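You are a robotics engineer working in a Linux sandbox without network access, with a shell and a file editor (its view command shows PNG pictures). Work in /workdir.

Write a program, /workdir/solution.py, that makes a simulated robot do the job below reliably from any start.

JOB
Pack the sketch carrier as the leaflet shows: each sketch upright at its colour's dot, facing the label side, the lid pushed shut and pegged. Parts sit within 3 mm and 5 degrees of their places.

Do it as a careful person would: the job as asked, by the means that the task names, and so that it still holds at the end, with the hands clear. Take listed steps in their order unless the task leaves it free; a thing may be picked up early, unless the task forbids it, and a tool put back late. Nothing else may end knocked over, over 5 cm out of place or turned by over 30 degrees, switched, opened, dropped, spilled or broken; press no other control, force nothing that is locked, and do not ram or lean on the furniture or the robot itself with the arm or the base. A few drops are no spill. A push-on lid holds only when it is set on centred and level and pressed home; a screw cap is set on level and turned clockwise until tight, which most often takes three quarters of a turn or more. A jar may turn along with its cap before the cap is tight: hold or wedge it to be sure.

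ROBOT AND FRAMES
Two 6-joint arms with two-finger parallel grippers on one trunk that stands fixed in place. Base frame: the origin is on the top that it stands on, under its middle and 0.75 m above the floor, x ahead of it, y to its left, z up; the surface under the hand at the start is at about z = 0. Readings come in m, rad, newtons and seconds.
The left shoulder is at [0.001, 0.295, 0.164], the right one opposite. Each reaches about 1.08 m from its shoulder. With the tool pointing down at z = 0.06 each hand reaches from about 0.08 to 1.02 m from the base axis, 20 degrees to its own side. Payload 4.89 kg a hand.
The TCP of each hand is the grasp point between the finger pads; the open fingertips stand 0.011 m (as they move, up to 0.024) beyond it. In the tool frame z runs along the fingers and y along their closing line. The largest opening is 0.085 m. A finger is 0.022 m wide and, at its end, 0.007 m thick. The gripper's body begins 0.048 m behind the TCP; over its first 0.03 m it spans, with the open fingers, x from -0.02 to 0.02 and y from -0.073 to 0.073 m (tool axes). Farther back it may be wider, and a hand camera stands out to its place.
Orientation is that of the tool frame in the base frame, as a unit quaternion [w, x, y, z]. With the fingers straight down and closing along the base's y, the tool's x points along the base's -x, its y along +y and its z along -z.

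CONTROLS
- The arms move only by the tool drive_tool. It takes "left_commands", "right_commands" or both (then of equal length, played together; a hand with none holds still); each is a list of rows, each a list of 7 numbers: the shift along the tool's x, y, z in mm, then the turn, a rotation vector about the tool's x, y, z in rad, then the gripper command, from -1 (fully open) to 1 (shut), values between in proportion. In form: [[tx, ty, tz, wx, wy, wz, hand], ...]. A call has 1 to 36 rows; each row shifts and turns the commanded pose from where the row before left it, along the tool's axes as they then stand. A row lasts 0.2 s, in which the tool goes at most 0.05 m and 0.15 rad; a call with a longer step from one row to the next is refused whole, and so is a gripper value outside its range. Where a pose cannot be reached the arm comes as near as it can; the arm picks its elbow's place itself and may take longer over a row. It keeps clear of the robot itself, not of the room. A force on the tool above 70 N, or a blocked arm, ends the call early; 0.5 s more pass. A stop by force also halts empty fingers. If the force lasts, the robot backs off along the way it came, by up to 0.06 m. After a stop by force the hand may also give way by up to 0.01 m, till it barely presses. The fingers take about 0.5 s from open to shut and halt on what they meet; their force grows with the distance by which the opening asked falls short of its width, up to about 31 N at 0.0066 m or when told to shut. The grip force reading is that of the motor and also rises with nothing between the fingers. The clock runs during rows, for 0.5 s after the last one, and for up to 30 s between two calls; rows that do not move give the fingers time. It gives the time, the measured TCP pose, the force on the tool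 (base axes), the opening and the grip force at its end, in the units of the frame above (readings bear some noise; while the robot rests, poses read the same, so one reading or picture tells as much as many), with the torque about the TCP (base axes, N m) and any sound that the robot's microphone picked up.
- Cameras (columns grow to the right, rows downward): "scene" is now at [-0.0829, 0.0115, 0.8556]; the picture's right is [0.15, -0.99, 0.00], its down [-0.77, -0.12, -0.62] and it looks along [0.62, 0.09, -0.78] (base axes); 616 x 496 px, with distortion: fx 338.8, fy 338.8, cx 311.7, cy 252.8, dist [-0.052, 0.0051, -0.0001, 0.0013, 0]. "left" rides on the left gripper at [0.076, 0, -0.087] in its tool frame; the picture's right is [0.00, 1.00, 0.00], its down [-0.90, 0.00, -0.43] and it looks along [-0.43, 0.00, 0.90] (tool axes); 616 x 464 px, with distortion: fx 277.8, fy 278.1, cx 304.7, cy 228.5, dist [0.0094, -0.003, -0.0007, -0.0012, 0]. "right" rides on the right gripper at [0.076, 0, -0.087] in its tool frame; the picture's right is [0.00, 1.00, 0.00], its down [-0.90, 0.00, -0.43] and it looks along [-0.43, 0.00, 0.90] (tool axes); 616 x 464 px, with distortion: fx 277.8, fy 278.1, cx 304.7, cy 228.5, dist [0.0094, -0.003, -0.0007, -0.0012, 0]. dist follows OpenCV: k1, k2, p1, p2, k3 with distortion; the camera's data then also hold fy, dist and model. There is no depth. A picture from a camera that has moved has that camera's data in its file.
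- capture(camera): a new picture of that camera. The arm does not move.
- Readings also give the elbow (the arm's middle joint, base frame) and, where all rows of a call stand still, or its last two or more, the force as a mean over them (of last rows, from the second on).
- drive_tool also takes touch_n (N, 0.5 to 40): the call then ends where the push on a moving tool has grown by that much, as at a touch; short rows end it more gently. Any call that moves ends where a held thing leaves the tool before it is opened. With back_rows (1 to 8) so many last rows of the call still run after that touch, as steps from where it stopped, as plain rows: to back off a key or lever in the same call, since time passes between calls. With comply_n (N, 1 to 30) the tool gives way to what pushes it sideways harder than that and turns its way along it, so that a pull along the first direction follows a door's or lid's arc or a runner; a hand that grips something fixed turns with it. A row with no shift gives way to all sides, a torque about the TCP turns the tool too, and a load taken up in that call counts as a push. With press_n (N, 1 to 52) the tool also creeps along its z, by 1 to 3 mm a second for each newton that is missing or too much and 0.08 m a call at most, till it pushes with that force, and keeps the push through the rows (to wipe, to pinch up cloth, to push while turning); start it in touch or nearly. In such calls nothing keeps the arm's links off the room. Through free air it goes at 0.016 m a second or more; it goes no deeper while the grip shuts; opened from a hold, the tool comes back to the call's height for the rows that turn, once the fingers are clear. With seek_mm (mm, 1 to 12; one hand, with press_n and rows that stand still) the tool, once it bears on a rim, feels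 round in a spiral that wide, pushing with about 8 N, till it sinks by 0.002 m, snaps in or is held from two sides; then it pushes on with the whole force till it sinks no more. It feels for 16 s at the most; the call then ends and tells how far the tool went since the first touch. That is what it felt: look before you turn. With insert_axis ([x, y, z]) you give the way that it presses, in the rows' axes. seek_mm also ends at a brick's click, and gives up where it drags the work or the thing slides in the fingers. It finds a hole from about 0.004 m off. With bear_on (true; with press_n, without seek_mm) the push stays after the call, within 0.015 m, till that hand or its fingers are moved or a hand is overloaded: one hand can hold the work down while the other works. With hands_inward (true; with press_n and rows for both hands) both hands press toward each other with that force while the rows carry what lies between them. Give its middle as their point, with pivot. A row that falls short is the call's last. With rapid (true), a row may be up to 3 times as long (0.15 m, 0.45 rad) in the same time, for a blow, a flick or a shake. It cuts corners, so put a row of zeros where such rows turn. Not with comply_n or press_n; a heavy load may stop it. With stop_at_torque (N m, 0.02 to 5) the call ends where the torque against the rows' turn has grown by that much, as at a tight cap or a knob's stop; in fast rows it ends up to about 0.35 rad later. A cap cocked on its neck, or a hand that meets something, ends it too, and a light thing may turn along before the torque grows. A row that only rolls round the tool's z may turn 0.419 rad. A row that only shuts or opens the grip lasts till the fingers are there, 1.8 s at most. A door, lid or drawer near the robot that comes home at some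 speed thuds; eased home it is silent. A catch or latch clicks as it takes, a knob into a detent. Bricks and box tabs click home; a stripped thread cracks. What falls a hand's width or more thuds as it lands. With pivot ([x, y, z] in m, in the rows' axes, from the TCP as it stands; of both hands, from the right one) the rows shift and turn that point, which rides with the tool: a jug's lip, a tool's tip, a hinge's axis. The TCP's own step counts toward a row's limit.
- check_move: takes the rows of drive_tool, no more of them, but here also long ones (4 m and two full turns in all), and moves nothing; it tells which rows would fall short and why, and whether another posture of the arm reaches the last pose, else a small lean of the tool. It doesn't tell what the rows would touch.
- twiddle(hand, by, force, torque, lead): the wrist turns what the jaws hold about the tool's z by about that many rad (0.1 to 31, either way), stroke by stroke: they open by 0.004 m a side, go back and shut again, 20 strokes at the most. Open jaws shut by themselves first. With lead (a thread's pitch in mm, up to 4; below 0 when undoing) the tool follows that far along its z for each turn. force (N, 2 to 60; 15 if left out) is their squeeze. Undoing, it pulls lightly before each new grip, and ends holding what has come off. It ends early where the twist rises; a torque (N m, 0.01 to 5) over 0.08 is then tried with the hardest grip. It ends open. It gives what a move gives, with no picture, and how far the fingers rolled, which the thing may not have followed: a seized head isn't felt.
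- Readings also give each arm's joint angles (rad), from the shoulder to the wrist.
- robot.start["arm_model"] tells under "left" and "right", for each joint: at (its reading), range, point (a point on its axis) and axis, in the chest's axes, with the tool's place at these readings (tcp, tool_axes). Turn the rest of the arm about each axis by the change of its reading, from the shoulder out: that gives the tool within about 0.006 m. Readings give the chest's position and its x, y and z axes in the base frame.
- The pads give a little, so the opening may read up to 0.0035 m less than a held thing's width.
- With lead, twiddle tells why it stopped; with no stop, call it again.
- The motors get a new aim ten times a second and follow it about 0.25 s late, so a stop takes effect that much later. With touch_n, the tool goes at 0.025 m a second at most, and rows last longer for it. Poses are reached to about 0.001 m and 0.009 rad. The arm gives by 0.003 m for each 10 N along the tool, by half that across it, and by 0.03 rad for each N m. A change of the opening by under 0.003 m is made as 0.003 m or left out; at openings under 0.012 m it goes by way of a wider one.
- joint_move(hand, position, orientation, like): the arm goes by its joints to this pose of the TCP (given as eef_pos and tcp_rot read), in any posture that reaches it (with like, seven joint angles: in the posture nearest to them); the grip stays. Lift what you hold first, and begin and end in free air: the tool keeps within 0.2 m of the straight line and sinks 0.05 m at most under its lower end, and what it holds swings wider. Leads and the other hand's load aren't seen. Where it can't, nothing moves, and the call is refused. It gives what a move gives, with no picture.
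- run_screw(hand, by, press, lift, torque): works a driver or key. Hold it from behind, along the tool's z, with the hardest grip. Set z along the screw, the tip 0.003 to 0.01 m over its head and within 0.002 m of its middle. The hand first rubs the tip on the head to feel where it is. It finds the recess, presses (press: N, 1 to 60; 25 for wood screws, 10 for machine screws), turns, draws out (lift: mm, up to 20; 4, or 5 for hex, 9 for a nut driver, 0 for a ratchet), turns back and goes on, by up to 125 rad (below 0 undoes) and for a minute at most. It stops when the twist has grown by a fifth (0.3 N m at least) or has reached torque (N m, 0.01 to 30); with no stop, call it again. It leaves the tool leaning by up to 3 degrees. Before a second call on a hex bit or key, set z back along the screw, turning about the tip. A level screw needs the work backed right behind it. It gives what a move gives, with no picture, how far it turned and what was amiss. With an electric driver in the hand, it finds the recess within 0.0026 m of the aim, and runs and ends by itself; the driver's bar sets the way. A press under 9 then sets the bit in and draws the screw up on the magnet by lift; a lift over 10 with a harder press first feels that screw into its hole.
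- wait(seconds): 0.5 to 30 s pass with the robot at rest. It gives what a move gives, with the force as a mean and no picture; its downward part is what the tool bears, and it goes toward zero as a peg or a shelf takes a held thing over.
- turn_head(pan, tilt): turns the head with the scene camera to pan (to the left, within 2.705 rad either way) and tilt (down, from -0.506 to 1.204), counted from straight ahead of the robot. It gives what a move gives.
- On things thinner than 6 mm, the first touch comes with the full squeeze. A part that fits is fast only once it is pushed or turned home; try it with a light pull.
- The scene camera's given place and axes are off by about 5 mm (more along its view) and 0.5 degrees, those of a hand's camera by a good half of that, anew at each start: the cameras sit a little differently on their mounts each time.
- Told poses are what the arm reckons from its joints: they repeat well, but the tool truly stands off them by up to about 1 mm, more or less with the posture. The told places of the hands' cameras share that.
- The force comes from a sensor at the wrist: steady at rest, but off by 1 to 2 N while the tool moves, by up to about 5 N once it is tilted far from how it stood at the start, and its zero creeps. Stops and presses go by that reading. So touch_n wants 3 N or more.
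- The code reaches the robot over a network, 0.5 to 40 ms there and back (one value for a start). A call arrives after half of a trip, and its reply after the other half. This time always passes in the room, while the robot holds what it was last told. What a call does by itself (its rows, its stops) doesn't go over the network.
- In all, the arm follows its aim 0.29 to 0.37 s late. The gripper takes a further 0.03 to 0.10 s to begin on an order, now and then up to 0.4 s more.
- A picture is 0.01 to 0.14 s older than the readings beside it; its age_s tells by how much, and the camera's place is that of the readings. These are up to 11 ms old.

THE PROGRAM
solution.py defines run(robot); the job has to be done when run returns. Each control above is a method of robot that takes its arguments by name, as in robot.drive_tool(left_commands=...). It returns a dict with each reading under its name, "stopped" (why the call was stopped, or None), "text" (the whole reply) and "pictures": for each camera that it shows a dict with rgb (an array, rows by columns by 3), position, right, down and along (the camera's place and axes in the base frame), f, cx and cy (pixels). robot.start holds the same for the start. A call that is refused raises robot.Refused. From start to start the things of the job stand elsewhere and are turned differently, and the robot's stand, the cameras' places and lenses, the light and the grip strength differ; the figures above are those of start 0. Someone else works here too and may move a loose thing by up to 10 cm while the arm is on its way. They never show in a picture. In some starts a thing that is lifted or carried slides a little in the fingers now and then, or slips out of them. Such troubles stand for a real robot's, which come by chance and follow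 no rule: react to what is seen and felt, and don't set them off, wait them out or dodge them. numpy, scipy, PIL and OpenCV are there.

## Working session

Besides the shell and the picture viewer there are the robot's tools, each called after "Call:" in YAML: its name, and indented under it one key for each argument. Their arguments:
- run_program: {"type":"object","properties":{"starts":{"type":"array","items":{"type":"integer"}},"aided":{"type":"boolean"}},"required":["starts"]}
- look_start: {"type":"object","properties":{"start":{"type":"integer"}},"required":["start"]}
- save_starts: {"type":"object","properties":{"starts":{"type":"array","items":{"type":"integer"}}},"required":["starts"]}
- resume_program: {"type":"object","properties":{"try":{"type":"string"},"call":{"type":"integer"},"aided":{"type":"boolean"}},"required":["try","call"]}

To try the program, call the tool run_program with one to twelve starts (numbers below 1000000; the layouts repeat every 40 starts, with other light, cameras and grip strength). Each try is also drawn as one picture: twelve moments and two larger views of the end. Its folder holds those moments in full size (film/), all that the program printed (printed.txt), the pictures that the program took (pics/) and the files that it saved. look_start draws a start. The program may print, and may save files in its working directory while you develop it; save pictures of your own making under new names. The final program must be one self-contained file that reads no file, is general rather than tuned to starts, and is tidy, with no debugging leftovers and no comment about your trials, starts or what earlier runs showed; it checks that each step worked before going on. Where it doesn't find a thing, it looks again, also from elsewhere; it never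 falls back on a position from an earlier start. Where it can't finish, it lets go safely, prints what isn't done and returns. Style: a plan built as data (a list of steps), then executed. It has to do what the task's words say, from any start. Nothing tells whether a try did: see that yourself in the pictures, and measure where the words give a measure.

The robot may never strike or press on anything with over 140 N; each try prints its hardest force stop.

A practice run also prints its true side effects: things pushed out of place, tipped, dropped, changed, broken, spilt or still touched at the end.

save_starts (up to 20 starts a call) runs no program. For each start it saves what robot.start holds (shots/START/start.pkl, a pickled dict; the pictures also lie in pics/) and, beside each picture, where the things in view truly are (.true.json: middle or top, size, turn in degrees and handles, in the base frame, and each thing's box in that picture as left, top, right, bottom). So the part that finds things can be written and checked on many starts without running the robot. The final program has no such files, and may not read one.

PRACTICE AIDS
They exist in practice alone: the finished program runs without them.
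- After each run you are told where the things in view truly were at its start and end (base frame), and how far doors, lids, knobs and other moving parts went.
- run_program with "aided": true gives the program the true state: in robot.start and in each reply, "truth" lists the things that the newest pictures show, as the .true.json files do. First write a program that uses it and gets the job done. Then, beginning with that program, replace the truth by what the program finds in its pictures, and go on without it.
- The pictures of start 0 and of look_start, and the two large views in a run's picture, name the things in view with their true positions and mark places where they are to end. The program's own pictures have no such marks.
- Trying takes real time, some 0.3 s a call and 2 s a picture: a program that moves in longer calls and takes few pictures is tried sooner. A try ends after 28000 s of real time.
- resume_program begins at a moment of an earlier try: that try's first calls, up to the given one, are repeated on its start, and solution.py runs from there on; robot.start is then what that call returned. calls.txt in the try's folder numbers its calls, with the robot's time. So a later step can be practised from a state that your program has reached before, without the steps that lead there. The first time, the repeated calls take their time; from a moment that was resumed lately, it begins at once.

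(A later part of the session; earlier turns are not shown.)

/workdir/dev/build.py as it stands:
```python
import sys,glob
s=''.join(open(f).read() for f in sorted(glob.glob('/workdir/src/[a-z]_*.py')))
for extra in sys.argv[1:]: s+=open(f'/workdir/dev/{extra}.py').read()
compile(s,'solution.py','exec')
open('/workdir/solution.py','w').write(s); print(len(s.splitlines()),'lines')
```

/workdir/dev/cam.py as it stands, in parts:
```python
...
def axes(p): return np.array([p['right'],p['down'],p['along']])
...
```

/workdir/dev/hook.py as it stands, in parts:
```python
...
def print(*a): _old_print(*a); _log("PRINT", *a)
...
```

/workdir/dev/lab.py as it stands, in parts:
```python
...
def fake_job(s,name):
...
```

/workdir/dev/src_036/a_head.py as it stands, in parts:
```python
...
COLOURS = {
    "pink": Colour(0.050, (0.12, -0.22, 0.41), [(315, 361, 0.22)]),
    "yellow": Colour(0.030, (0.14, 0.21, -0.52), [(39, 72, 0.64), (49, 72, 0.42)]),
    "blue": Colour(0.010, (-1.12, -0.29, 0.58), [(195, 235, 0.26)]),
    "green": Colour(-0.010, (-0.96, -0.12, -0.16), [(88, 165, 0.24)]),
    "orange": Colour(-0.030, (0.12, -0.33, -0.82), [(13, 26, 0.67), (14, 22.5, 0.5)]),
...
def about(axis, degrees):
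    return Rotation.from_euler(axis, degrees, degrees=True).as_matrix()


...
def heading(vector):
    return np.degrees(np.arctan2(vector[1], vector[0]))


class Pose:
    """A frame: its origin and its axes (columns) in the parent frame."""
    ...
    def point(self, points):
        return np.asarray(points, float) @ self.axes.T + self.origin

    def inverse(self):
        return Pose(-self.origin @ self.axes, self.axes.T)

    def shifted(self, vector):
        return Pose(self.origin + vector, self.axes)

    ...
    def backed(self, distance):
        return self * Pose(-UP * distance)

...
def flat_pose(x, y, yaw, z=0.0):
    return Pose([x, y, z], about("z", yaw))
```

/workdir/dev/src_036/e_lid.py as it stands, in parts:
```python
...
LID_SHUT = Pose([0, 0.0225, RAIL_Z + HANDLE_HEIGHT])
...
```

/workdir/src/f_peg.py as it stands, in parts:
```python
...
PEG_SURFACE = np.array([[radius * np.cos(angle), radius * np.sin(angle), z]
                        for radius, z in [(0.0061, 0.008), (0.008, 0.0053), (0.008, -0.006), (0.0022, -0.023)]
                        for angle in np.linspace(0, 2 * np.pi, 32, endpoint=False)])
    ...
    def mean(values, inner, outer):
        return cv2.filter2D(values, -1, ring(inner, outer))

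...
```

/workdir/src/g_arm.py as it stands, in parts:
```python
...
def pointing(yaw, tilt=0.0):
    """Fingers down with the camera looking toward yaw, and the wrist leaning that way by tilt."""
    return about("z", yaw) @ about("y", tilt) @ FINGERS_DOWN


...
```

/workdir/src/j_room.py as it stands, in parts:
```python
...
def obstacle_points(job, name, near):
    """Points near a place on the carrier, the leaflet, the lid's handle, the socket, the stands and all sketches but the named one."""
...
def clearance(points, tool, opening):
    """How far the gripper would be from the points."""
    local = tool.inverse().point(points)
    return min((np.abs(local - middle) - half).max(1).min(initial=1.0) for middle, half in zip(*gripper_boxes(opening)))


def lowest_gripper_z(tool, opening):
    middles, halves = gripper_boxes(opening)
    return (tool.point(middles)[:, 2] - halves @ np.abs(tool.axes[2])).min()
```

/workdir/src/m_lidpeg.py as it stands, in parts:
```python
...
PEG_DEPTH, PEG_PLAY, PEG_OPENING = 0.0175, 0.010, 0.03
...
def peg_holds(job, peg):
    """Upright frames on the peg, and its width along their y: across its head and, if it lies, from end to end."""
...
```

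Call:
resume_program:
  try: "041_start38"
  call: 659

```text
start 38: the program ran to its end; ended at 1147 s after 164 calls; force stops 0; side effects: none; picture: runs/042_start38/film.png
truly, at the start (base frame, m): pink sea sketch middle [0.511, -0.22, 0.056], turned 90.0 degrees; yellow sea sketch middle [0.401, 0.355, 0.056], turned 90.0 degrees; blue sea sketch middle [0.401, -0.22, 0.056], turned 90.0 degrees; green sea sketch middle [0.511, 0.355, 0.056], turned 90.0 degrees; orange sea sketch middle [0.621, -0.22, 0.056], turned 90.0 degrees; purple sea sketch middle [0.621, 0.355, 0.056], turned 90.0 degrees; sliding lid middle [0.562, 0.187, 0.023], turned 78.0 degrees; locking peg middle [0.568, -0.073, 0.027], turned -104.0 degrees; sketch carrier middle [0.465, 0.006, 0.065], turned 90.0 degrees; sketch carrier work board middle [0.5, 0.05, 0.015], turned 90.0 degrees; sketch carrier leaflet middle [0.172, 0.031, 0.133], turned 92.0 degrees
truly, at the end (base frame, m): pink sea sketch middle [0.526, -0.006, 0.062], turned 92.0 degrees; yellow sea sketch middle [0.506, -0.006, 0.062], turned 92.0 degrees; blue sea sketch middle [0.486, -0.007, 0.062], turned 92.0 degrees; green sea sketch middle [0.466, -0.008, 0.062], turned 92.0 degrees; orange sea sketch middle [0.446, -0.008, 0.062], turned 92.0 degrees; purple sea sketch middle [0.426, -0.008, 0.062], turned 92.0 degrees; sliding lid middle [0.475, 0.002, 0.122], turned 91.0 degrees
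peg the lid: the fingers met something on their way in
peg the lid: the fingers met something on their way in
peg the lid: the fingers met something on their way in
peg the lid: the fingers met something on their way in
peg the lid: the fingers met something on their way in
RESULT peg 0 False 188
```

```bash
cd /workdir; awk '/===== peg/{f++} f>=1' runs/042_start38/log.txt | grep "locate_peg [rl]\|TOUCH\|sight_peg \[.*a\[" | cut -c1-200 | head -110
```

```text
      sight_peg [590.2 -78.   19. ] a[  3. 100.   0.]
      locate_peg right merit -57.4 open 42 axis [ -0. 100.  -0.] held [-7.   8.  17.5] back [20.8 -0.6 97.8]
 983.7 r take_peg/take/reach_for [586.7 -85.9  37.6] e[ 4.  -0.2 16.2] r[ 0.2 -0.1  0.2] F[ 0.  -0.6  1.3] gap42.0 TOUCH 
      sight_peg [590.1 -78.3  19. ] a[  0.5 100.    0. ]
      locate_peg right merit -62.7 open 26 axis [70.7  0.  70.7] held [-3.5  0.  20.7] back [ -0.4 -70.7  70.7]
1023.5 r take_peg/take/reach_for [590.  -90.5  36.1] e[ 0.8 -4.7  4.7] r[ 0.  -0.2 -0.1] F[-0.7  0.2  0.1] gap26.4 TOUCH 
      sight_peg [589.9 -78.   19. ] a[  0.7 100.    0. ]
      locate_peg right merit -89.6 open 42 axis [ -0. 100.  -0.] held [-7.   8.  17.5] back [20.8 -0.1 97.8]
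1059.8 r take_peg/take/reach_for [586.6 -86.   37.6] e[ 3.3 -0.1 16.4] r[ 0.1 -0.3  0.2] F[ 0.3 -0.9  1.1] gap42.0 TOUCH 
      sight_peg [589.8 -78.1  19. ] a[  1.6 100.    0. ]
      locate_peg right merit -105.4 open 26 axis [70.7 -0.  70.7] held [-3.5  0.  20.7] back [ -1.1 -70.7  70.7]
1100.8 r take_peg/take/reach_for [589.6 -90.3  36.1] e[-0.2 -4.8  4.7] r[ 0.2  0.  -0.2] F[-2.5 -1.5  1.4] gap26.0 TOUCH 
      sight_peg [589.9 -78.2  19. ] a[  0.1 100.    0. ]
      locate_peg right merit -153.9 open 26 axis [70.7  0.  70.7] held [-3.5  0.  20.7] back [ -0.1 -70.7  70.7]
1141.2 r take_peg/take/reach_for [589.9 -90.4  36.1] e[-0.6 -5.   4.5] r[-0.1 -0.1 -0.2] F[-2.4 -1.6  0.6] gap26.0 TOUCH 
```

```bash
cd /workdir/dev; cat > peg6.py <<'E'
from lab import *
job=fake_job(38 if os.path.exists('/workdir/shots/38') else 1,'purple'); job.packed=set(COLOURS); job.lid=job.carrier*LID_SHUT
job.carrier=flat_pose(0.476,0,1.5); job.socket=Pose([0.605,-0.06,0.031])
def cands(peg,holds,shifts,own):
    obstacles, floor = obstacle_points(job, None, peg.origin), peg.point(PEG_SURFACE)[:, 2].min()
    obstacles=obstacles[np.linalg.norm(obstacles-peg.origin,axis=1)<0.25]
    if own: obstacles=np.r_[obstacles,peg.point(PEG_SURFACE[:96])]
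    for (frame, width), tilt, shift in itertools.product(holds, (0, 12, -12, 24, -24, 45, -45), shifts):
        grasp, opening = frame * Pose(np.zeros(3), pointing(0, tilt)) * Pose([shift, 0, -PEG_DEPTH]), width + PEG_PLAY
        short = max(0, *((lowest_gripper_z(grasp, gap) - floor - 0.0007) / grasp.axes[2, 2] for gap in (width, opening)))
        grasp = grasp.backed(short)
        if short<0.004 and all(clearance(obstacles, grasp.backed(back), opening)>0.0015 for back in (0, 0.05, 0.1)): return True
    return False
rng=np.random.default_rng(0); R=[]
P=[Pose([0.590,-0.078,0.019],about('z',90)@about('y',90))]
while len(P)<120:
    p=Pose([rng.uniform(0.555,0.65),rng.uniform(-0.11,0.06),0.019],about('z',rng.uniform(0,360))@about('y',90))
    S=p.point(PEG_SURFACE)
    if np.linalg.norm(S[:,:2]-job.socket.origin[:2],axis=1).min()>0.0115 and np.abs(job.carrier.inverse().point(S)[:,:2]).max(1).min()>0.076: P.append(p)
for p in P:
    H=peg_holds(job,p); pin=[(f.shifted(-0.023*p.axes[:,2]),0.006) for f,w in H[2:]]
    a=cands(p,H,(0,.0035,-.0035,.007,-.007),False)
    R.append((a,a or cands(p,H,(.0105,-.0105),False),a or cands(p,pin,(0,.0035,-.0035,.007,-.007),True)))
    if not a: print(np.round((p.origin-job.carrier.origin)[:2]*1000),round(heading(p.axes[:,2])),R[-1])
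print(np.mean(R,0))
E
time python3 peg6.py
```

```text
[114. -78.] 90 (False, False, True)
[107. -38.] 10 (False, True, False)
[91.  4.] -127 (False, False, True)
[113. -13.] 116 (False, True, False)
[87. 32.] -77 (False, False, False)
[112. -37.] -12 (False, True, False)
[108. -64.] -49 (False, False, False)
[97.  4.] 70 (False, False, False)
[ 88. -12.] 71 (False, False, False)
[113. -39.] -165 (False, False, False)
[112. -81.] 141 (False, True, True)
[ 89. -33.] 142 (False, False, False)
[128. -37.] 15 (False, False, False)
[97. 51.] 59 (False, False, False)
[0.88 0.92 0.91]
real	0m17.153s
user	0m17.083s
sys	0m0.100s
```

```bash
cd /workdir; python3 dev/build.py hook; rm -rf dev/src_042; cp -r src dev/src_042
```

```text
2112 lines
```

Call:
run_program:
  starts: [80,81,82,83,84,85,86,87,88,89,90,91]

```text
start 80: the program ran to its end; ended at 751 s after 606 calls; force stops 0; side effects: none; picture: runs/043_start80/film.png
truly, at the start (base frame, m): pink sea sketch middle [0.561, -0.22, 0.056], turned 90.0 degrees; yellow sea sketch middle [0.451, 0.355, 0.056], turned 90.0 degrees; blue sea sketch middle [0.451, -0.22, 0.056], turned 90.0 degrees; green sea sketch middle [0.561, 0.355, 0.056], turned 90.0 degrees; orange sea sketch middle [0.671, -0.22, 0.056], turned 90.0 degrees; purple sea sketch middle [0.671, 0.355, 0.056], turned 90.0 degrees; sliding lid middle [0.638, 0.186, 0.023], turned 90.0 degrees; locking peg middle [0.62, -0.08, 0.027], turned 16.0 degrees; sketch carrier middle [0.515, 0.006, 0.065], turned 90.0 degrees; sketch carrier work board middle [0.55, 0.05, 0.015], turned 90.0 degrees; sketch carrier leaflet middle [0.232, -0.02, 0.133], turned 101.0 degrees
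truly, at the end (base frame, m): pink sea sketch middle [0.571, 0.0, 0.062], turned 91.0 degrees; yellow sea sketch middle [0.551, 0.0, 0.062], turned 91.0 degrees; blue sea sketch middle [0.408, -0.219, 0.02], turned 87.0 degrees; green sea sketch middle [0.511, 0.0, 0.062], turned 91.0 degrees; orange sea sketch middle [0.491, -0.001, 0.062], turned 91.0 degrees; purple sea sketch middle [0.471, -0.002, 0.062], turned 91.0 degrees; sliding lid middle [0.638, 0.186, 0.023], turned 90.0 degrees
pack the blue sketch: it slipped out of the right hand
pack the blue sketch: there is no room for the fingers round it
pack the blue sketch: there is no room for the fingers round it
pack the blue sketch: there is no room for the fingers round it
pack the blue sketch: there is no room for the fingers round it
pack the blue sketch: there is no room for the fingers round it
pack the blue sketch: there is no room for the fingers round it
pack the blue sketch: there is no room for the fingers round it
pack the blue sketch: there is no room for the fingers round it
Not done: pack the blue sketch; slide the lid shut; peg the lid; take the hands away

start 81: the program ran to its end; ended at 592 s after 436 calls; force stops 0; side effects: none; picture: runs/043_start81/film.png
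truly, at the start (base frame, m): pink sea sketch middle [0.611, -0.17, 0.056], turned 90.0 degrees; yellow sea sketch middle [0.501, 0.405, 0.056], turned 90.0 degrees; blue sea sketch middle [0.501, -0.17, 0.056], turned 90.0 degrees; green sea sketch middle [0.611, 0.405, 0.056], turned 90.0 degrees; orange sea sketch middle [0.721, -0.17, 0.056], turned 90.0 degrees; purple sea sketch middle [0.721, 0.405, 0.056], turned 90.0 degrees; sliding lid middle [0.657, 0.242, 0.023], turned 12.0 degrees; locking peg middle [0.662, -0.047, 0.027], turned -44.0 degrees; sketch carrier middle [0.565, 0.056, 0.065], turned 90.0 degrees; sketch carrier work board middle [0.6, 0.1, 0.015], turned 90.0 degrees; sketch carrier leaflet middle [0.319, 0.183, 0.133], turned 91.0 degrees
truly, at the end (base frame, m): pink sea sketch middle [0.623, 0.046, 0.062], turned 92.0 degrees; yellow sea sketch middle [0.603, 0.045, 0.062], turned 92.0 degrees; blue sea sketch middle [0.583, 0.043, 0.062], turned 92.0 degrees; green sea sketch middle [0.563, 0.042, 0.062], turned 92.0 degrees; orange sea sketch middle [0.543, 0.042, 0.062], turned 92.0 degrees; purple sea sketch middle [0.523, 0.042, 0.062], turned 92.0 degrees; sliding lid middle [0.573, 0.053, 0.122], turned 92.0 degrees; locking peg middle [0.57, 0.116, 0.113], turned -44.0 degrees; sketch carrier leaflet middle [0.319, 0.183, 0.133], turned 91.0 degrees
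pack the pink sketch: it slipped out of the right hand
pack the purple sketch: it slipped out of the left hand
The carrier is packed, shut and pegged.

start 82: the program ran to its end; ended at 608 s after 451 calls; force stops 0; side effects: none; picture: runs/043_start82/film.png
truly, at the start (base frame, m): pink sea sketch middle [0.511, -0.22, 0.056], turned 90.0 degrees; yellow sea sketch middle [0.401, 0.355, 0.056], turned 90.0 degrees; blue sea sketch middle [0.401, -0.22, 0.056], turned 90.0 degrees; green sea sketch middle [0.511, 0.355, 0.056], turned 90.0 degrees; orange sea sketch middle [0.621, -0.22, 0.056], turned 90.0 degrees; purple sea sketch middle [0.621, 0.355, 0.056], turned 90.0 degrees; sliding lid middle [0.588, 0.186, 0.023], turned 90.0 degrees; locking peg middle [0.589, -0.125, 0.027], turned 112.0 degrees; sketch carrier middle [0.465, 0.006, 0.065], turned 90.0 degrees; sketch carrier work board middle [0.5, 0.05, 0.015], turned 90.0 degrees; sketch carrier leaflet middle [0.189, 0.066, 0.133], turned 84.0 degrees
truly, at the end (base frame, m): pink sea sketch middle [0.527, -0.006, 0.062], turned 92.0 degrees; yellow sea sketch middle [0.507, -0.007, 0.062], turned 92.0 degrees; blue sea sketch middle [0.487, -0.006, 0.062], turned 92.0 degrees; green sea sketch middle [0.467, -0.007, 0.062], turned 92.0 degrees; orange sea sketch middle [0.447, -0.007, 0.062], turned 92.0 degrees; purple sea sketch middle [0.427, -0.008, 0.062], turned 92.0 degrees; sliding lid middle [0.477, 0.002, 0.122], turned 92.0 degrees; locking peg middle [0.476, 0.066, 0.113], turned 105.0 degrees; sketch carrier leaflet middle [0.191, 0.067, 0.133], turned 83.0 degrees
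pack the orange sketch: it slipped out of the right hand
peg the lid: it slipped out of the right hand
The carrier is packed, shut and pegged.

start 83: the program ran to its end; ended at 378 s after 296 calls; force stops 0; side effects: none; picture: runs/043_start83/film.png
truly, at the start (base frame, m): pink sea sketch middle [0.561, -0.22, 0.056], turned 90.0 degrees; yellow sea sketch middle [0.451, 0.355, 0.056], turned 90.0 degrees; blue sea sketch middle [0.451, -0.22, 0.056], turned 90.0 degrees; green sea sketch middle [0.561, 0.355, 0.056], turned 90.0 degrees; orange sea sketch middle [0.671, -0.22, 0.056], turned 90.0 degrees; purple sea sketch middle [0.671, 0.355, 0.056], turned 90.0 degrees; sliding lid middle [0.638, 0.186, 0.023], turned 90.0 degrees; locking peg middle [0.653, -0.124, 0.027], turned 125.0 degrees; sketch carrier middle [0.515, 0.006, 0.065], turned 90.0 degrees; sketch carrier work board middle [0.55, 0.05, 0.015], turned 90.0 degrees; sketch carrier leaflet middle [0.245, -0.01, 0.133], turned 94.0 degrees
truly, at the end (base frame, m): pink sea sketch middle [0.574, -0.007, 0.062], turned 92.0 degrees; yellow sea sketch middle [0.554, -0.009, 0.062], turned 92.0 degrees; blue sea sketch middle [0.534, -0.009, 0.062], turned 92.0 degrees; green sea sketch middle [0.514, -0.009, 0.062], turned 92.0 degrees; orange sea sketch middle [0.494, -0.011, 0.062], turned 92.0 degrees; purple sea sketch middle [0.475, -0.011, 0.062], turned 92.0 degrees; sliding lid middle [0.524, 0.0, 0.122], turned 92.0 degrees; locking peg middle [0.522, 0.063, 0.113], turned 80.0 degrees
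The carrier is packed, shut and pegged.

start 84: the program ran to its end; ended at 441 s after 341 calls; force stops 0; side effects: none; picture: runs/043_start84/film.png
truly, at the start (base frame, m): pink sea sketch middle [0.561, -0.22, 0.056], turned 90.0 degrees; yellow sea sketch middle [0.451, 0.355, 0.056], turned 90.0 degrees; blue sea sketch middle [0.451, -0.22, 0.056], turned 90.0 degrees; green sea sketch middle [0.561, 0.355, 0.056], turned 90.0 degrees; orange sea sketch middle [0.671, -0.22, 0.056], turned 90.0 degrees; purple sea sketch middle [0.671, 0.355, 0.056], turned 90.0 degrees; sliding lid middle [0.638, 0.186, 0.023], turned 90.0 degrees; locking peg middle [0.621, -0.153, 0.027], turned 161.0 degrees; sketch carrier middle [0.515, 0.006, 0.065], turned 90.0 degrees; sketch carrier work board middle [0.55, 0.05, 0.015], turned 90.0 degrees; sketch carrier leaflet middle [0.226, -0.047, 0.133], turned 84.0 degrees
truly, at the end (base frame, m): pink sea sketch middle [0.573, -0.006, 0.062], turned 91.0 degrees; yellow sea sketch middle [0.553, -0.005, 0.062], turned 91.0 degrees; blue sea sketch middle [0.534, -0.006, 0.062], turned 91.0 degrees; green sea sketch middle [0.513, -0.006, 0.062], turned 91.0 degrees; orange sea sketch middle [0.493, -0.007, 0.062], turned 91.0 degrees; purple sea sketch middle [0.474, -0.008, 0.062], turned 91.0 degrees; sliding lid middle [0.523, 0.003, 0.122], turned 91.0 degrees; locking peg middle [0.523, 0.066, 0.113], turned 162.0 degrees; sketch carrier leaflet middle [0.229, -0.04, 0.133], turned 84.0 degrees
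pack the green sketch: it slipped out of the left hand
pack the orange sketch: it slipped out of the right hand
The carrier is packed, shut and pegged.

start 85: the program ran to its end; ended at 501 s after 371 calls; force stops 0; side effects: none; picture: runs/043_start85/film.png
truly, at the start (base frame, m): pink sea sketch middle [0.561, -0.22, 0.056], turned 90.0 degrees; yellow sea sketch middle [0.451, 0.355, 0.056], turned 90.0 degrees; blue sea sketch middle [0.451, -0.22, 0.056], turned 90.0 degrees; green sea sketch middle [0.561, 0.355, 0.056], turned 90.0 degrees; orange sea sketch middle [0.671, -0.22, 0.056], turned 90.0 degrees; purple sea sketch middle [0.671, 0.355, 0.056], turned 90.0 degrees; sliding lid middle [0.638, 0.186, 0.023], turned 90.0 degrees; locking peg middle [0.627, -0.118, 0.027], turned 137.0 degrees; sketch carrier middle [0.515, 0.006, 0.065], turned 90.0 degrees; sketch carrier work board middle [0.55, 0.05, 0.015], turned 90.0 degrees; sketch carrier leaflet middle [0.225, -0.001, 0.133], turned 96.0 degrees
truly, at the end (base frame, m): pink sea sketch middle [0.57, -0.006, 0.062], turned 91.0 degrees; yellow sea sketch middle [0.55, -0.007, 0.062], turned 91.0 degrees; blue sea sketch middle [0.531, -0.008, 0.062], turned 91.0 degrees; green sea sketch middle [0.51, -0.007, 0.062], turned 91.0 degrees; orange sea sketch middle [0.49, -0.007, 0.062], turned 91.0 degrees; purple sea sketch middle [0.471, -0.009, 0.062], turned 91.0 degrees; sliding lid middle [0.521, 0.002, 0.122], turned 91.0 degrees; locking peg middle [0.519, 0.065, 0.113], turned 35.0 degrees
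slide the lid shut: it slipped out of the left hand
peg the lid: it slipped out of the right hand
The carrier is packed, shut and pegged.

start 86: the program ran to its end; ended at 388 s after 299 calls; force stops 0; side effects: none; picture: runs/043_start86/film.png
truly, at the start (base frame, m): pink sea sketch middle [0.561, -0.22, 0.056], turned 90.0 degrees; yellow sea sketch middle [0.451, 0.355, 0.056], turned 90.0 degrees; blue sea sketch middle [0.451, -0.22, 0.056], turned 90.0 degrees; green sea sketch middle [0.561, 0.355, 0.056], turned 90.0 degrees; orange sea sketch middle [0.671, -0.22, 0.056], turned 90.0 degrees; purple sea sketch middle [0.671, 0.355, 0.056], turned 90.0 degrees; sliding lid middle [0.673, 0.2, 0.023], turned 2.0 degrees; locking peg middle [0.618, -0.034, 0.027], turned -103.0 degrees; sketch carrier middle [0.515, 0.006, 0.065], turned 90.0 degrees; sketch carrier work board middle [0.55, 0.05, 0.015], turned 90.0 degrees; sketch carrier leaflet middle [0.216, 0.048, 0.133], turned 85.0 degrees
truly, at the end (base frame, m): pink sea sketch middle [0.572, -0.009, 0.062], turned 91.0 degrees; yellow sea sketch middle [0.551, -0.009, 0.062], turned 91.0 degrees; blue sea sketch middle [0.532, -0.009, 0.062], turned 91.0 degrees; green sea sketch middle [0.511, -0.01, 0.062], turned 91.0 degrees; orange sea sketch middle [0.491, -0.008, 0.062], turned 91.0 degrees; purple sea sketch middle [0.472, -0.01, 0.062], turned 90.0 degrees; sliding lid middle [0.522, 0.0, 0.122], turned 91.0 degrees; locking peg middle [0.521, 0.063, 0.113], turned -12.0 degrees; sketch carrier leaflet middle [0.216, 0.048, 0.133], turned 85.0 degrees
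The carrier is packed, shut and pegged.

start 87: the program ran to its end; ended at 384 s after 298 calls; force stops 0; side effects: none; picture: runs/043_start87/film.png
truly, at the start (base frame, m): pink sea sketch middle [0.511, -0.22, 0.056], turned 90.0 degrees; yellow sea sketch middle [0.401, 0.355, 0.056], turned 90.0 degrees; blue sea sketch middle [0.401, -0.22, 0.056], turned 90.0 degrees; green sea sketch middle [0.511, 0.355, 0.056], turned 90.0 degrees; orange sea sketch middle [0.621, -0.22, 0.056], turned 90.0 degrees; purple sea sketch middle [0.621, 0.355, 0.056], turned 90.0 degrees; sliding lid middle [0.588, 0.186, 0.023], turned 90.0 degrees; locking peg middle [0.634, -0.13, 0.027], turned 83.0 degrees; sketch carrier middle [0.465, 0.006, 0.065], turned 90.0 degrees; sketch carrier work board middle [0.5, 0.05, 0.015], turned 90.0 degrees
truly, at the end (base frame, m): pink sea sketch middle [0.525, -0.003, 0.062], turned 92.0 degrees; yellow sea sketch middle [0.505, -0.005, 0.062], turned 92.0 degrees; blue sea sketch middle [0.485, -0.005, 0.062], turned 92.0 degrees; green sea sketch middle [0.465, -0.006, 0.062], turned 92.0 degrees; orange sea sketch middle [0.445, -0.007, 0.062], turned 92.0 degrees; purple sea sketch middle [0.425, -0.008, 0.062], turned 92.0 degrees; sliding lid middle [0.475, 0.004, 0.122], turned 92.0 degrees; locking peg middle [0.472, 0.067, 0.113], turned 83.0 degrees; sketch carrier leaflet middle [0.201, 0.086, 0.133], turned 85.0 degrees
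The carrier is packed, shut and pegged.

start 88: the program ran to its end; ended at 442 s after 358 calls; force stops 0; side effects: none; picture: runs/043_start88/film.png
truly, at the start (base frame, m): pink sea sketch middle [0.511, -0.32, 0.056], turned 90.0 degrees; yellow sea sketch middle [0.401, 0.255, 0.056], turned 90.0 degrees; blue sea sketch middle [0.401, -0.32, 0.056], turned 90.0 degrees; green sea sketch middle [0.511, 0.255, 0.056], turned 90.0 degrees; orange sea sketch middle [0.621, -0.32, 0.056], turned 90.0 degrees; purple sea sketch middle [0.621, 0.255, 0.056], turned 90.0 degrees; sliding lid middle [0.588, 0.086, 0.023], turned 90.0 degrees; locking peg middle [0.67, -0.159, 0.016], turned -56.0 degrees; sketch carrier leaflet middle [0.186, -0.064, 0.133], turned 88.0 degrees; sketch carrier middle [0.465, -0.094, 0.065], turned 90.0 degrees; sketch carrier work board middle [0.5, -0.05, 0.015], turned 90.0 degrees
truly, at the end (base frame, m): pink sea sketch middle [0.527, -0.105, 0.062], turned 93.0 degrees; yellow sea sketch middle [0.508, -0.106, 0.062], turned 93.0 degrees; blue sea sketch middle [0.487, -0.108, 0.062], turned 93.0 degrees; green sea sketch middle [0.467, -0.108, 0.062], turned 93.0 degrees; orange sea sketch middle [0.447, -0.109, 0.062], turned 93.0 degrees; purple sea sketch middle [0.427, -0.109, 0.062], turned 93.0 degrees; sliding lid middle [0.478, -0.098, 0.122], turned 93.0 degrees; locking peg middle [0.474, -0.035, 0.113], turned -100.0 degrees; sketch carrier middle [0.477, -0.101, 0.065], turned 93.0 degrees; sketch carrier leaflet middle [0.207, -0.056, 0.133], turned 92.0 degrees
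The carrier is packed, shut and pegged.

start 89: the program ran to its end; ended at 390 s after 296 calls; force stops 0; side effects: none; picture: runs/043_start89/film.png
truly, at the start (base frame, m): pink sea sketch middle [0.611, -0.27, 0.056], turned 90.0 degrees; yellow sea sketch middle [0.501, 0.305, 0.056], turned 90.0 degrees; blue sea sketch middle [0.501, -0.27, 0.056], turned 90.0 degrees; green sea sketch middle [0.611, 0.305, 0.056], turned 90.0 degrees; orange sea sketch middle [0.721, -0.27, 0.056], turned 90.0 degrees; purple sea sketch middle [0.721, 0.305, 0.056], turned 90.0 degrees; sliding lid middle [0.688, 0.136, 0.023], turned 90.0 degrees; locking peg middle [0.681, -0.148, 0.027], turned 28.0 degrees; sketch carrier middle [0.565, -0.044, 0.065], turned 90.0 degrees; sketch carrier work board middle [0.6, 0.0, 0.015], turned 90.0 degrees; sketch carrier leaflet middle [0.303, 0.004, 0.133], turned 92.0 degrees
truly, at the end (base frame, m): pink sea sketch middle [0.62, -0.054, 0.062], turned 91.0 degrees; yellow sea sketch middle [0.6, -0.055, 0.062], turned 91.0 degrees; blue sea sketch middle [0.58, -0.056, 0.062], turned 91.0 degrees; green sea sketch middle [0.561, -0.056, 0.062], turned 91.0 degrees; orange sea sketch middle [0.54, -0.057, 0.062], turned 91.0 degrees; purple sea sketch middle [0.52, -0.057, 0.062], turned 91.0 degrees; sliding lid middle [0.57, -0.046, 0.122], turned 91.0 degrees; locking peg middle [0.569, 0.017, 0.113], turned 167.0 degrees
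The carrier is packed, shut and pegged.

start 90: the program ran to its end; ended at 396 s after 296 calls; force stops 0; side effects: none; picture: runs/043_start90/film.png
truly, at the start (base frame, m): pink sea sketch middle [0.611, -0.22, 0.056], turned 90.0 degrees; yellow sea sketch middle [0.501, 0.355, 0.056], turned 90.0 degrees; blue sea sketch middle [0.501, -0.22, 0.056], turned 90.0 degrees; green sea sketch middle [0.611, 0.355, 0.056], turned 90.0 degrees; orange sea sketch middle [0.721, -0.22, 0.056], turned 90.0 degrees; purple sea sketch middle [0.721, 0.355, 0.056], turned 90.0 degrees; sliding lid middle [0.733, 0.111, 0.023], turned -90.0 degrees; locking peg middle [0.705, -0.026, 0.027], turned -162.0 degrees; sketch carrier middle [0.565, 0.006, 0.065], turned 90.0 degrees; sketch carrier work board middle [0.6, 0.05, 0.015], turned 90.0 degrees; sketch carrier leaflet middle [0.289, 0.025, 0.133], turned 92.0 degrees
truly, at the end (base frame, m): pink sea sketch middle [0.619, -0.007, 0.062], turned 91.0 degrees; yellow sea sketch middle [0.599, -0.008, 0.062], turned 91.0 degrees; blue sea sketch middle [0.58, -0.009, 0.062], turned 91.0 degrees; green sea sketch middle [0.559, -0.008, 0.062], turned 91.0 degrees; orange sea sketch middle [0.539, -0.009, 0.062], turned 91.0 degrees; purple sea sketch middle [0.519, -0.009, 0.062], turned 91.0 degrees; sliding lid middle [0.569, 0.002, 0.122], turned 91.0 degrees; locking peg middle [0.569, 0.063, 0.113], turned -119.0 degrees; sketch carrier leaflet middle [0.289, 0.025, 0.133], turned 92.0 degrees
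The carrier is packed, shut and pegged.

start 91: the program ran to its end; ended at 875 s after 646 calls; force stops 0; side effects: none; picture: runs/043_start91/film.png
truly, at the start (base frame, m): pink sea sketch middle [0.561, -0.32, 0.056], turned 90.0 degrees; yellow sea sketch middle [0.451, 0.255, 0.056], turned 90.0 degrees; blue sea sketch middle [0.451, -0.32, 0.056], turned 90.0 degrees; green sea sketch middle [0.561, 0.255, 0.056], turned 90.0 degrees; orange sea sketch middle [0.671, -0.32, 0.056], turned 90.0 degrees; purple sea sketch middle [0.671, 0.255, 0.056], turned 90.0 degrees; sliding lid middle [0.638, 0.086, 0.023], turned 90.0 degrees; locking peg middle [0.729, -0.186, 0.016], turned -134.0 degrees; sketch carrier middle [0.515, -0.094, 0.065], turned 90.0 degrees; sketch carrier work board middle [0.55, -0.05, 0.015], turned 90.0 degrees; sketch carrier leaflet middle [0.214, -0.071, 0.133], turned 81.0 degrees
truly, at the end (base frame, m): pink sea sketch middle [0.564, -0.106, 0.062], turned 95.0 degrees; yellow sea sketch middle [0.544, -0.107, 0.062], turned 95.0 degrees; blue sea sketch middle [0.524, -0.109, 0.062], turned 95.0 degrees; green sea sketch middle [0.504, -0.109, 0.062], turned 95.0 degrees; orange sea sketch middle [0.484, -0.113, 0.062], turned 95.0 degrees; purple sea sketch middle [0.464, -0.113, 0.062], turned 95.0 degrees; sliding lid middle [0.513, -0.1, 0.122], turned 95.0 degrees; locking peg middle [0.508, -0.038, 0.113], turned 179.0 degrees; sketch carrier leaflet middle [0.241, -0.052, 0.133], turned 85.0 degrees; sketch carrier middle [0.514, -0.103, 0.065], turned 95.0 degrees
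peg the lid: it isn't in its hole
peg the lid: it isn't in its hole
peg the lid: it isn't in its hole
peg the lid: it isn't in its hole
peg the lid: it isn't in its hole
peg the lid: it isn't in its hole
The carrier is packed, shut and pegged.
```

```bash
cd /workdir; awk '/===== pack the blue/{f++} f==1' runs/043_start80/log.txt | grep -v "fit_carrier\|look_from" | cut -c1-210 | head -90
```

```text
===== pack the blue sketch
   PIC 24 scene sketch_spots/pictures/scene TRUTH 
      spot_sketch blue [ 450.7 -210.1   56. ] | [-20.4 293.7  56. ] | [ -35.7 -575.6   56. ] | [967.5 169.1  11. ] | [ 116.7 -261.8   56. ]
 120.3 l locate_standing/sight_standing/park [360. 340. 380.] e[-1.2 -1.3  0.4] r[-0.1 -0.1  0.2] F[0.5 0.1 0.2] gap60.5  
 123.4 r take_standing/locate_standing/sight_standing [ 360.7 -240.1  210. ] e[-0.4  0.  -0.4] r[-0.   0.2 -0.2] F[-0.4  0.8 -0.2] gap15.1  
   PIC 25 right take_standing/locate_standing/sight_standing TRUTH 
      find_sketch [ 451.9 -220.8   56. ] y179.8 t1.4,0.0
 126.2 r take_standing/locate_standing [ 551.9 -250.8  210. ] e[ 0.3  0.3 -0.6] r[-0.1  0.2 -0.2] F[-0.3  0.7  0.1] gap15.1  
   PIC 26 right take_standing/locate_standing TRUTH 
 128.0 r take_standing [ 452.8 -220.8  166. ] e[ 0.   0.1 -0.2] r[-0.1  0.2  0. ] F[-0.5  0.1 -0.2] gap40.1  
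 128.9 r take_standing/take/reach_for [ 452.8 -220.8  131. ] e[ 0.   0.4 -0.1] r[-0.1  0.2  0. ] F[-1.1  0.8 -0.5] gap40.1  
 130.5 r take_standing/take/reach_for [ 452.8 -220.8  106. ] e[ 0.3  0.2 -0.5] r[-0.1 -0.2  0. ] F[-0.8  0.4 -0.2] gap40.1  
 132.1 r take_standing/take [ 452.8 -220.8  106. ] e[-0.9  0.2 -0.5] r[-0.2  0.3  0. ] F[-3.4 -0.2  1. ] gap3.1  
 133.7 r take_standing/lift [ 452.8 -220.8  240. ] e[ -0.7   0.1 -23.8] r[ 0.  -0.3  0. ] F[-0.2  0.3 -0.9] gap0.0 stopped in row 6 (right hand): the held thing left the tool; the commanded pose is now the 
PRINT pack the blue sketch: it slipped out of the right hand
 135.4 r clear_hands/clear/release [ 452.1 -220.7  216.2] e[0.  0.1 0. ] r[0. 0. 0.] F[-0.4  0.6 -0.9] gap10.1  
 137.0 r clear_hands/clear/release [ 451.9 -220.7  256.2] e[-0.2  0.1  0.3] r[0. 0. 0.] F[-0.6  0.1 -0.3] gap10.1  
 139.3 r clear_hands/clear/park [ 360. -340.  380.] e[0.  0.5 0.1] r[-0.1 -0.1 -0.2] F[-0.2  0.8 -0.9] gap10.1  
 143.0 l sketch_is_packed/watch_carrier [476.3   5.3 240. ] e[ 0.6 -0.1  0.1] r[ 0.   0.  -0.2] F[0.3 0.7 0.4] gap60.5  
   PIC 27 left sketch_is_packed/watch_carrier TRUTH 
      edge contrast 4
      edge_shows False
 146.4 l locate_standing/sight_standing/park [360. 340. 380.] e[-1.9 -0.9 -0.2] r[-0.1 -0.1  0.2] F[0.4 0.  0.4] gap60.5  
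 149.1 r take_standing/locate_standing/sight_standing [ 361.9 -250.8  210. ] e[-0.   0.   0.5] r[-0.2 -0.  -0.2] F[-0.2  0.7 -0.7] gap14.9  
   PIC 28 right take_standing/locate_standing/sight_standing TRUTH 
      find_sketch [ 408.4 -219.6   19.9] y178.8 t71.4,-0.8
 151.1 r take_standing/locate_standing/sight_standing [ 311.9 -250.8  210. ] e[ 0.2 -0.5  0. ] r[-0.2 -0.1 -0.2] F[-0.4 -0.7 -0.1] gap14.9  
   PIC 29 right take_standing/locate_standing/sight_standing TRUTH 
      find_sketch [ 408.4 -219.8   20. ] y178.5 t71.3,-0.7
 153.2 r take_standing/locate_standing/sight_standing [ 361.9 -250.8  210. ] e[-0.3 -0.1 -0.5] r[-0.2 -0.  -0.2] F[-0.1  0.1 -0.1] gap14.9  
   PIC 30 right take_standing/locate_standing/sight_standing TRUTH 
      find_sketch [ 408.3 -219.8   20.1] y179.1 t71.3,-0.9
   PIC 31 scene sketch_spots/pictures/scene TRUTH 
      spot_sketch green [557.2 352.8  56. ]
 155.7 r locate_fallen/sight_standing/park [ 360. -340.  380.] e[ 0.1  0.  -0.1] r[ 0.2  0.1 -0. ] F[-0.8  0.1 -0.3] gap14.9  
 158.7 l pinch_fallen/locate_fallen/sight_standing [467.2 322.8 210. ] e[0.2 0.1 0.5] r[ 0.  -0.2  0.2] F[0.4 0.5 0.2] gap15.1  
   PIC 32 left pinch_fallen/locate_fallen/sight_standing TRUTH 
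      find_sketch [562.6 356.3  56. ] y-179.9 t1.6,-0.0
   PIC 33 scene sketch_spots/pictures/scene TRUTH 
      spot_sketch orange [ 665.5 -209.2   56. ]
 161.4 l locate_fallen/sight_standing/park [360. 340. 380.] e[-0.1 -1.1 -0.3] r[ 0.  -0.2  0.2] F[0.6 0.3 0.3] gap15.1  
 164.7 r pinch_fallen/locate_fallen/sight_standing [ 575.5 -239.2  210. ] e[-0.5  0.8 -0.1] r[ 0.1  0.1 -0. ] F[-0.3  0.5 -0.5] gap14.9  
   PIC 34 right pinch_fallen/locate_fallen/sight_standing TRUTH 
      find_sketch [ 672.3 -220.7   56. ] y179.8 t1.4,-0.0
   PIC 35 scene sketch_spots/pictures/scene TRUTH 
      spot_sketch purple [661.6 355.4  56. ]
 168.2 r locate_fallen/sight_standing/park [ 360. -340.  380.] e[ 0.3 -0.5 -0.3] r[ 0.2  0.1 -0. ] F[-0.7  0.1 -0.3] gap14.9  
 171.3 l pinch_fallen/locate_fallen/sight_standing [571.6 325.4 210. ] e[-0.7  0.1 -0.3] r[ 0.  -0.2  0.2] F[0.6 0.5 0.2] gap15.1  
   PIC 36 left pinch_fallen/locate_fallen/sight_standing TRUTH 
      find_sketch [672.4 356.   56. ] y-179.9 t1.5,0.0
 174.5 l locate_fallen/sight_in_carrier/park [360. 340. 380.] e[ 0.  -0.1 -0.1] r[ 0.  -0.2  0.2] F[0.7 0.4 0. ] gap15.1  
 178.0 r pinch_fallen/locate_fallen/sight_in_carrier [431.6  -5.2 270. ] e[-0.8 -0.4 -0.1] r[-0.   0.2  0. ] F[-0.5  0.1 -0.5] gap14.9  
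   PIC 37 right pinch_fallen/locate_fallen/sight_in_carrier TRUTH 
 179.9 r pinch_fallen/locate_fallen/sight_in_carrier [491.6  -4.3 270. ] e[-0.5  0.1  0. ] r[-0.   0.2  0. ] F[-0.7 -0.4 -1. ] gap14.9  
   PIC 38 right pinch_fallen/locate_fallen/sight_in_carrier TRUTH 
 181.8 r pinch_fallen/locate_fallen/sight_in_carrier [551.6  -3.4 270. ] e[-0.3  0.2  0.1] r[-0.   0.2  0. ] F[-0.6  0.1 -0.4] gap14.9  
   PIC 39 right pinch_fallen/locate_fallen/sight_in_carrier TRUTH 
 183.7 r pinch_fallen/locate_fallen/sight_in_carrier [611.6  -2.5 270. ] e[-0.4 -0.3 -0.2] r[-0.   0.2  0. ] F[-0.6  0.1 -0.7] gap14.9  
   PIC 40 right pinch_fallen/locate_fallen/sight_in_carrier TRUTH 
      sight_in_carrier 0.07 [520.8  11.9  60. ] n[-66.8 -33.2  66.6] top[68.5  7.5 72.4]
 188.5 r pinch_fallen/locate_fallen/fallen_spots [ 452.6 -261.7  340.5] e[0.5 0.4 0.3] r[ 0.2 -0.2  0. ] F[-0.6  0.  -0.6] gap14.9  
   PIC 41 right pinch_fallen/locate_fallen/fallen_spots TRUTH 
      find_fallen 0.92 [ 408.8 -219.2   20. ] y179.0 t72.3,0.8 n[-30.5   0.5  95.2] top[-95.1   6.2 -30.4]
 195.5 r pinch_fallen/locate_fallen/sight_fallen [ 434.5 -219.4  206.7] e[-0.  -0.9  0.2] r[-0.1  0.   0.2] F[ 0.1 -0.2  0.3] gap14.9  
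   PIC 42 right pinch_fallen/locate_fallen/sight_fallen TRUTH 
      find_fallen 0.97 [ 407.9 -218.6   20. ] y179.7 t71.4,1.0 n[-31.9   0.2  94.8] top[-94.6   6.2 -31.9]
 205.5 r pinch_fallen/locate_fallen/sight_fallen [ 380.1 -219.   206.4] e[-0.2  0.1 -0.7] r[ 0.1 -0.1  0.1] F[-0.7 -0.2 -0.4] gap14.9  
   PIC 43 right pinch_fallen/locate_fallen/sight_fallen TRUTH 
      find_fallen 0.87 [ 408.4 -220.    20.5] y-180.0 t72.2,1.1 n[-30.6  -0.   95.2] top[-95.    6.1 -30.6]
      sight_fallen [ 408.1 -219.3   20.2] y179.9 t71.8,1.1
PRINT pack the blue sketch: there is no room for the fingers round it
 218.0 r clear_hands/clear/park [ 360. -340.  380.] e[ 0.4 -0.3  0.2] r[-0.2 -0.   0.2] F[ 0.6 -0.3 -0.5] gap14.9  
 221.7 l sketch_is_packed/watch_carrier [476.1   5.3 240. ] e[-1.3  0.5 -0.5] r[-0.1  0.1  0.1] F[0.7 0.4 0.5] gap15.1  
   PIC 44 left sketch_is_packed/watch_carrier TRUTH 
      edge contrast 3
      edge_shows False
 225.0 l locate_standing/sight_standing/park [360. 340. 380.] e[ 0.6 -0.5  0.7] r[-0.   0.3 -0.3] F[0.5 0.5 0.1] gap15.1  
 227.5 r take_standing/locate_standing/sight_standing [ 361.9 -250.8  210. ] e[-0.1  0.2  0.1] r[-0.2 -0.   0.3] F[ 0.  -0.6 -0.1] gap14.9  
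   PIC 45 right take_standing/locate_standing/sight_standing TRUTH 
      find_sketch [ 408.3 -219.9   20. ] y179.2 t71.3,-0.9
 229.7 r take_standing/locate_standing/sight_standing [ 311.9 -250.8  210. ] e[-0.6  0.4 -0.1] r[-0.2 -0.   0.3] F[ 0.1 -0.6 -0.3] gap14.9  
   PIC 46 right take_standing/locate_standing/sight_standing TRUTH 
      find_sketch [ 408.4 -219.9   20.2] y178.8 t71.5,-0.8
 231.9 r take_standing/locate_standing/sight_standing [ 361.9 -250.8  210. ] e[ 0.4 -0.2  0.1] r[-0.2 -0.  -0.2] F[ 0.1 -0.7 -0.6] gap14.9  
   PIC 47 right take_standing/locate_standing/sight_standing TRUTH 
      find_sketch [ 408.3 -219.3   20.1] y178.7 t71.5,-0.7
 235.1 r pinch_fallen/locate_fallen/sight_in_carrier [431.6  -5.6 270. ] e[ 0.3 -0.3 -0.2] r[ 0.4  0.2 -0.2] F[ 0.2 -0.9 -0.6] gap14.9  
   PIC 48 right pinch_fallen/locate_fallen/sight_in_carrier TRUTH 
 237.0 r pinch_fallen/locate_fallen/sight_in_carrier [491.6  -4.7 270. ] e[ 0.7 -0.2  0.3] r[-0.1  0.1 -0.2] F[-0.3 -0.3 -0.9] gap14.9  
   PIC 49 right pinch_fallen/locate_fallen/sight_in_carrier TRUTH 
```

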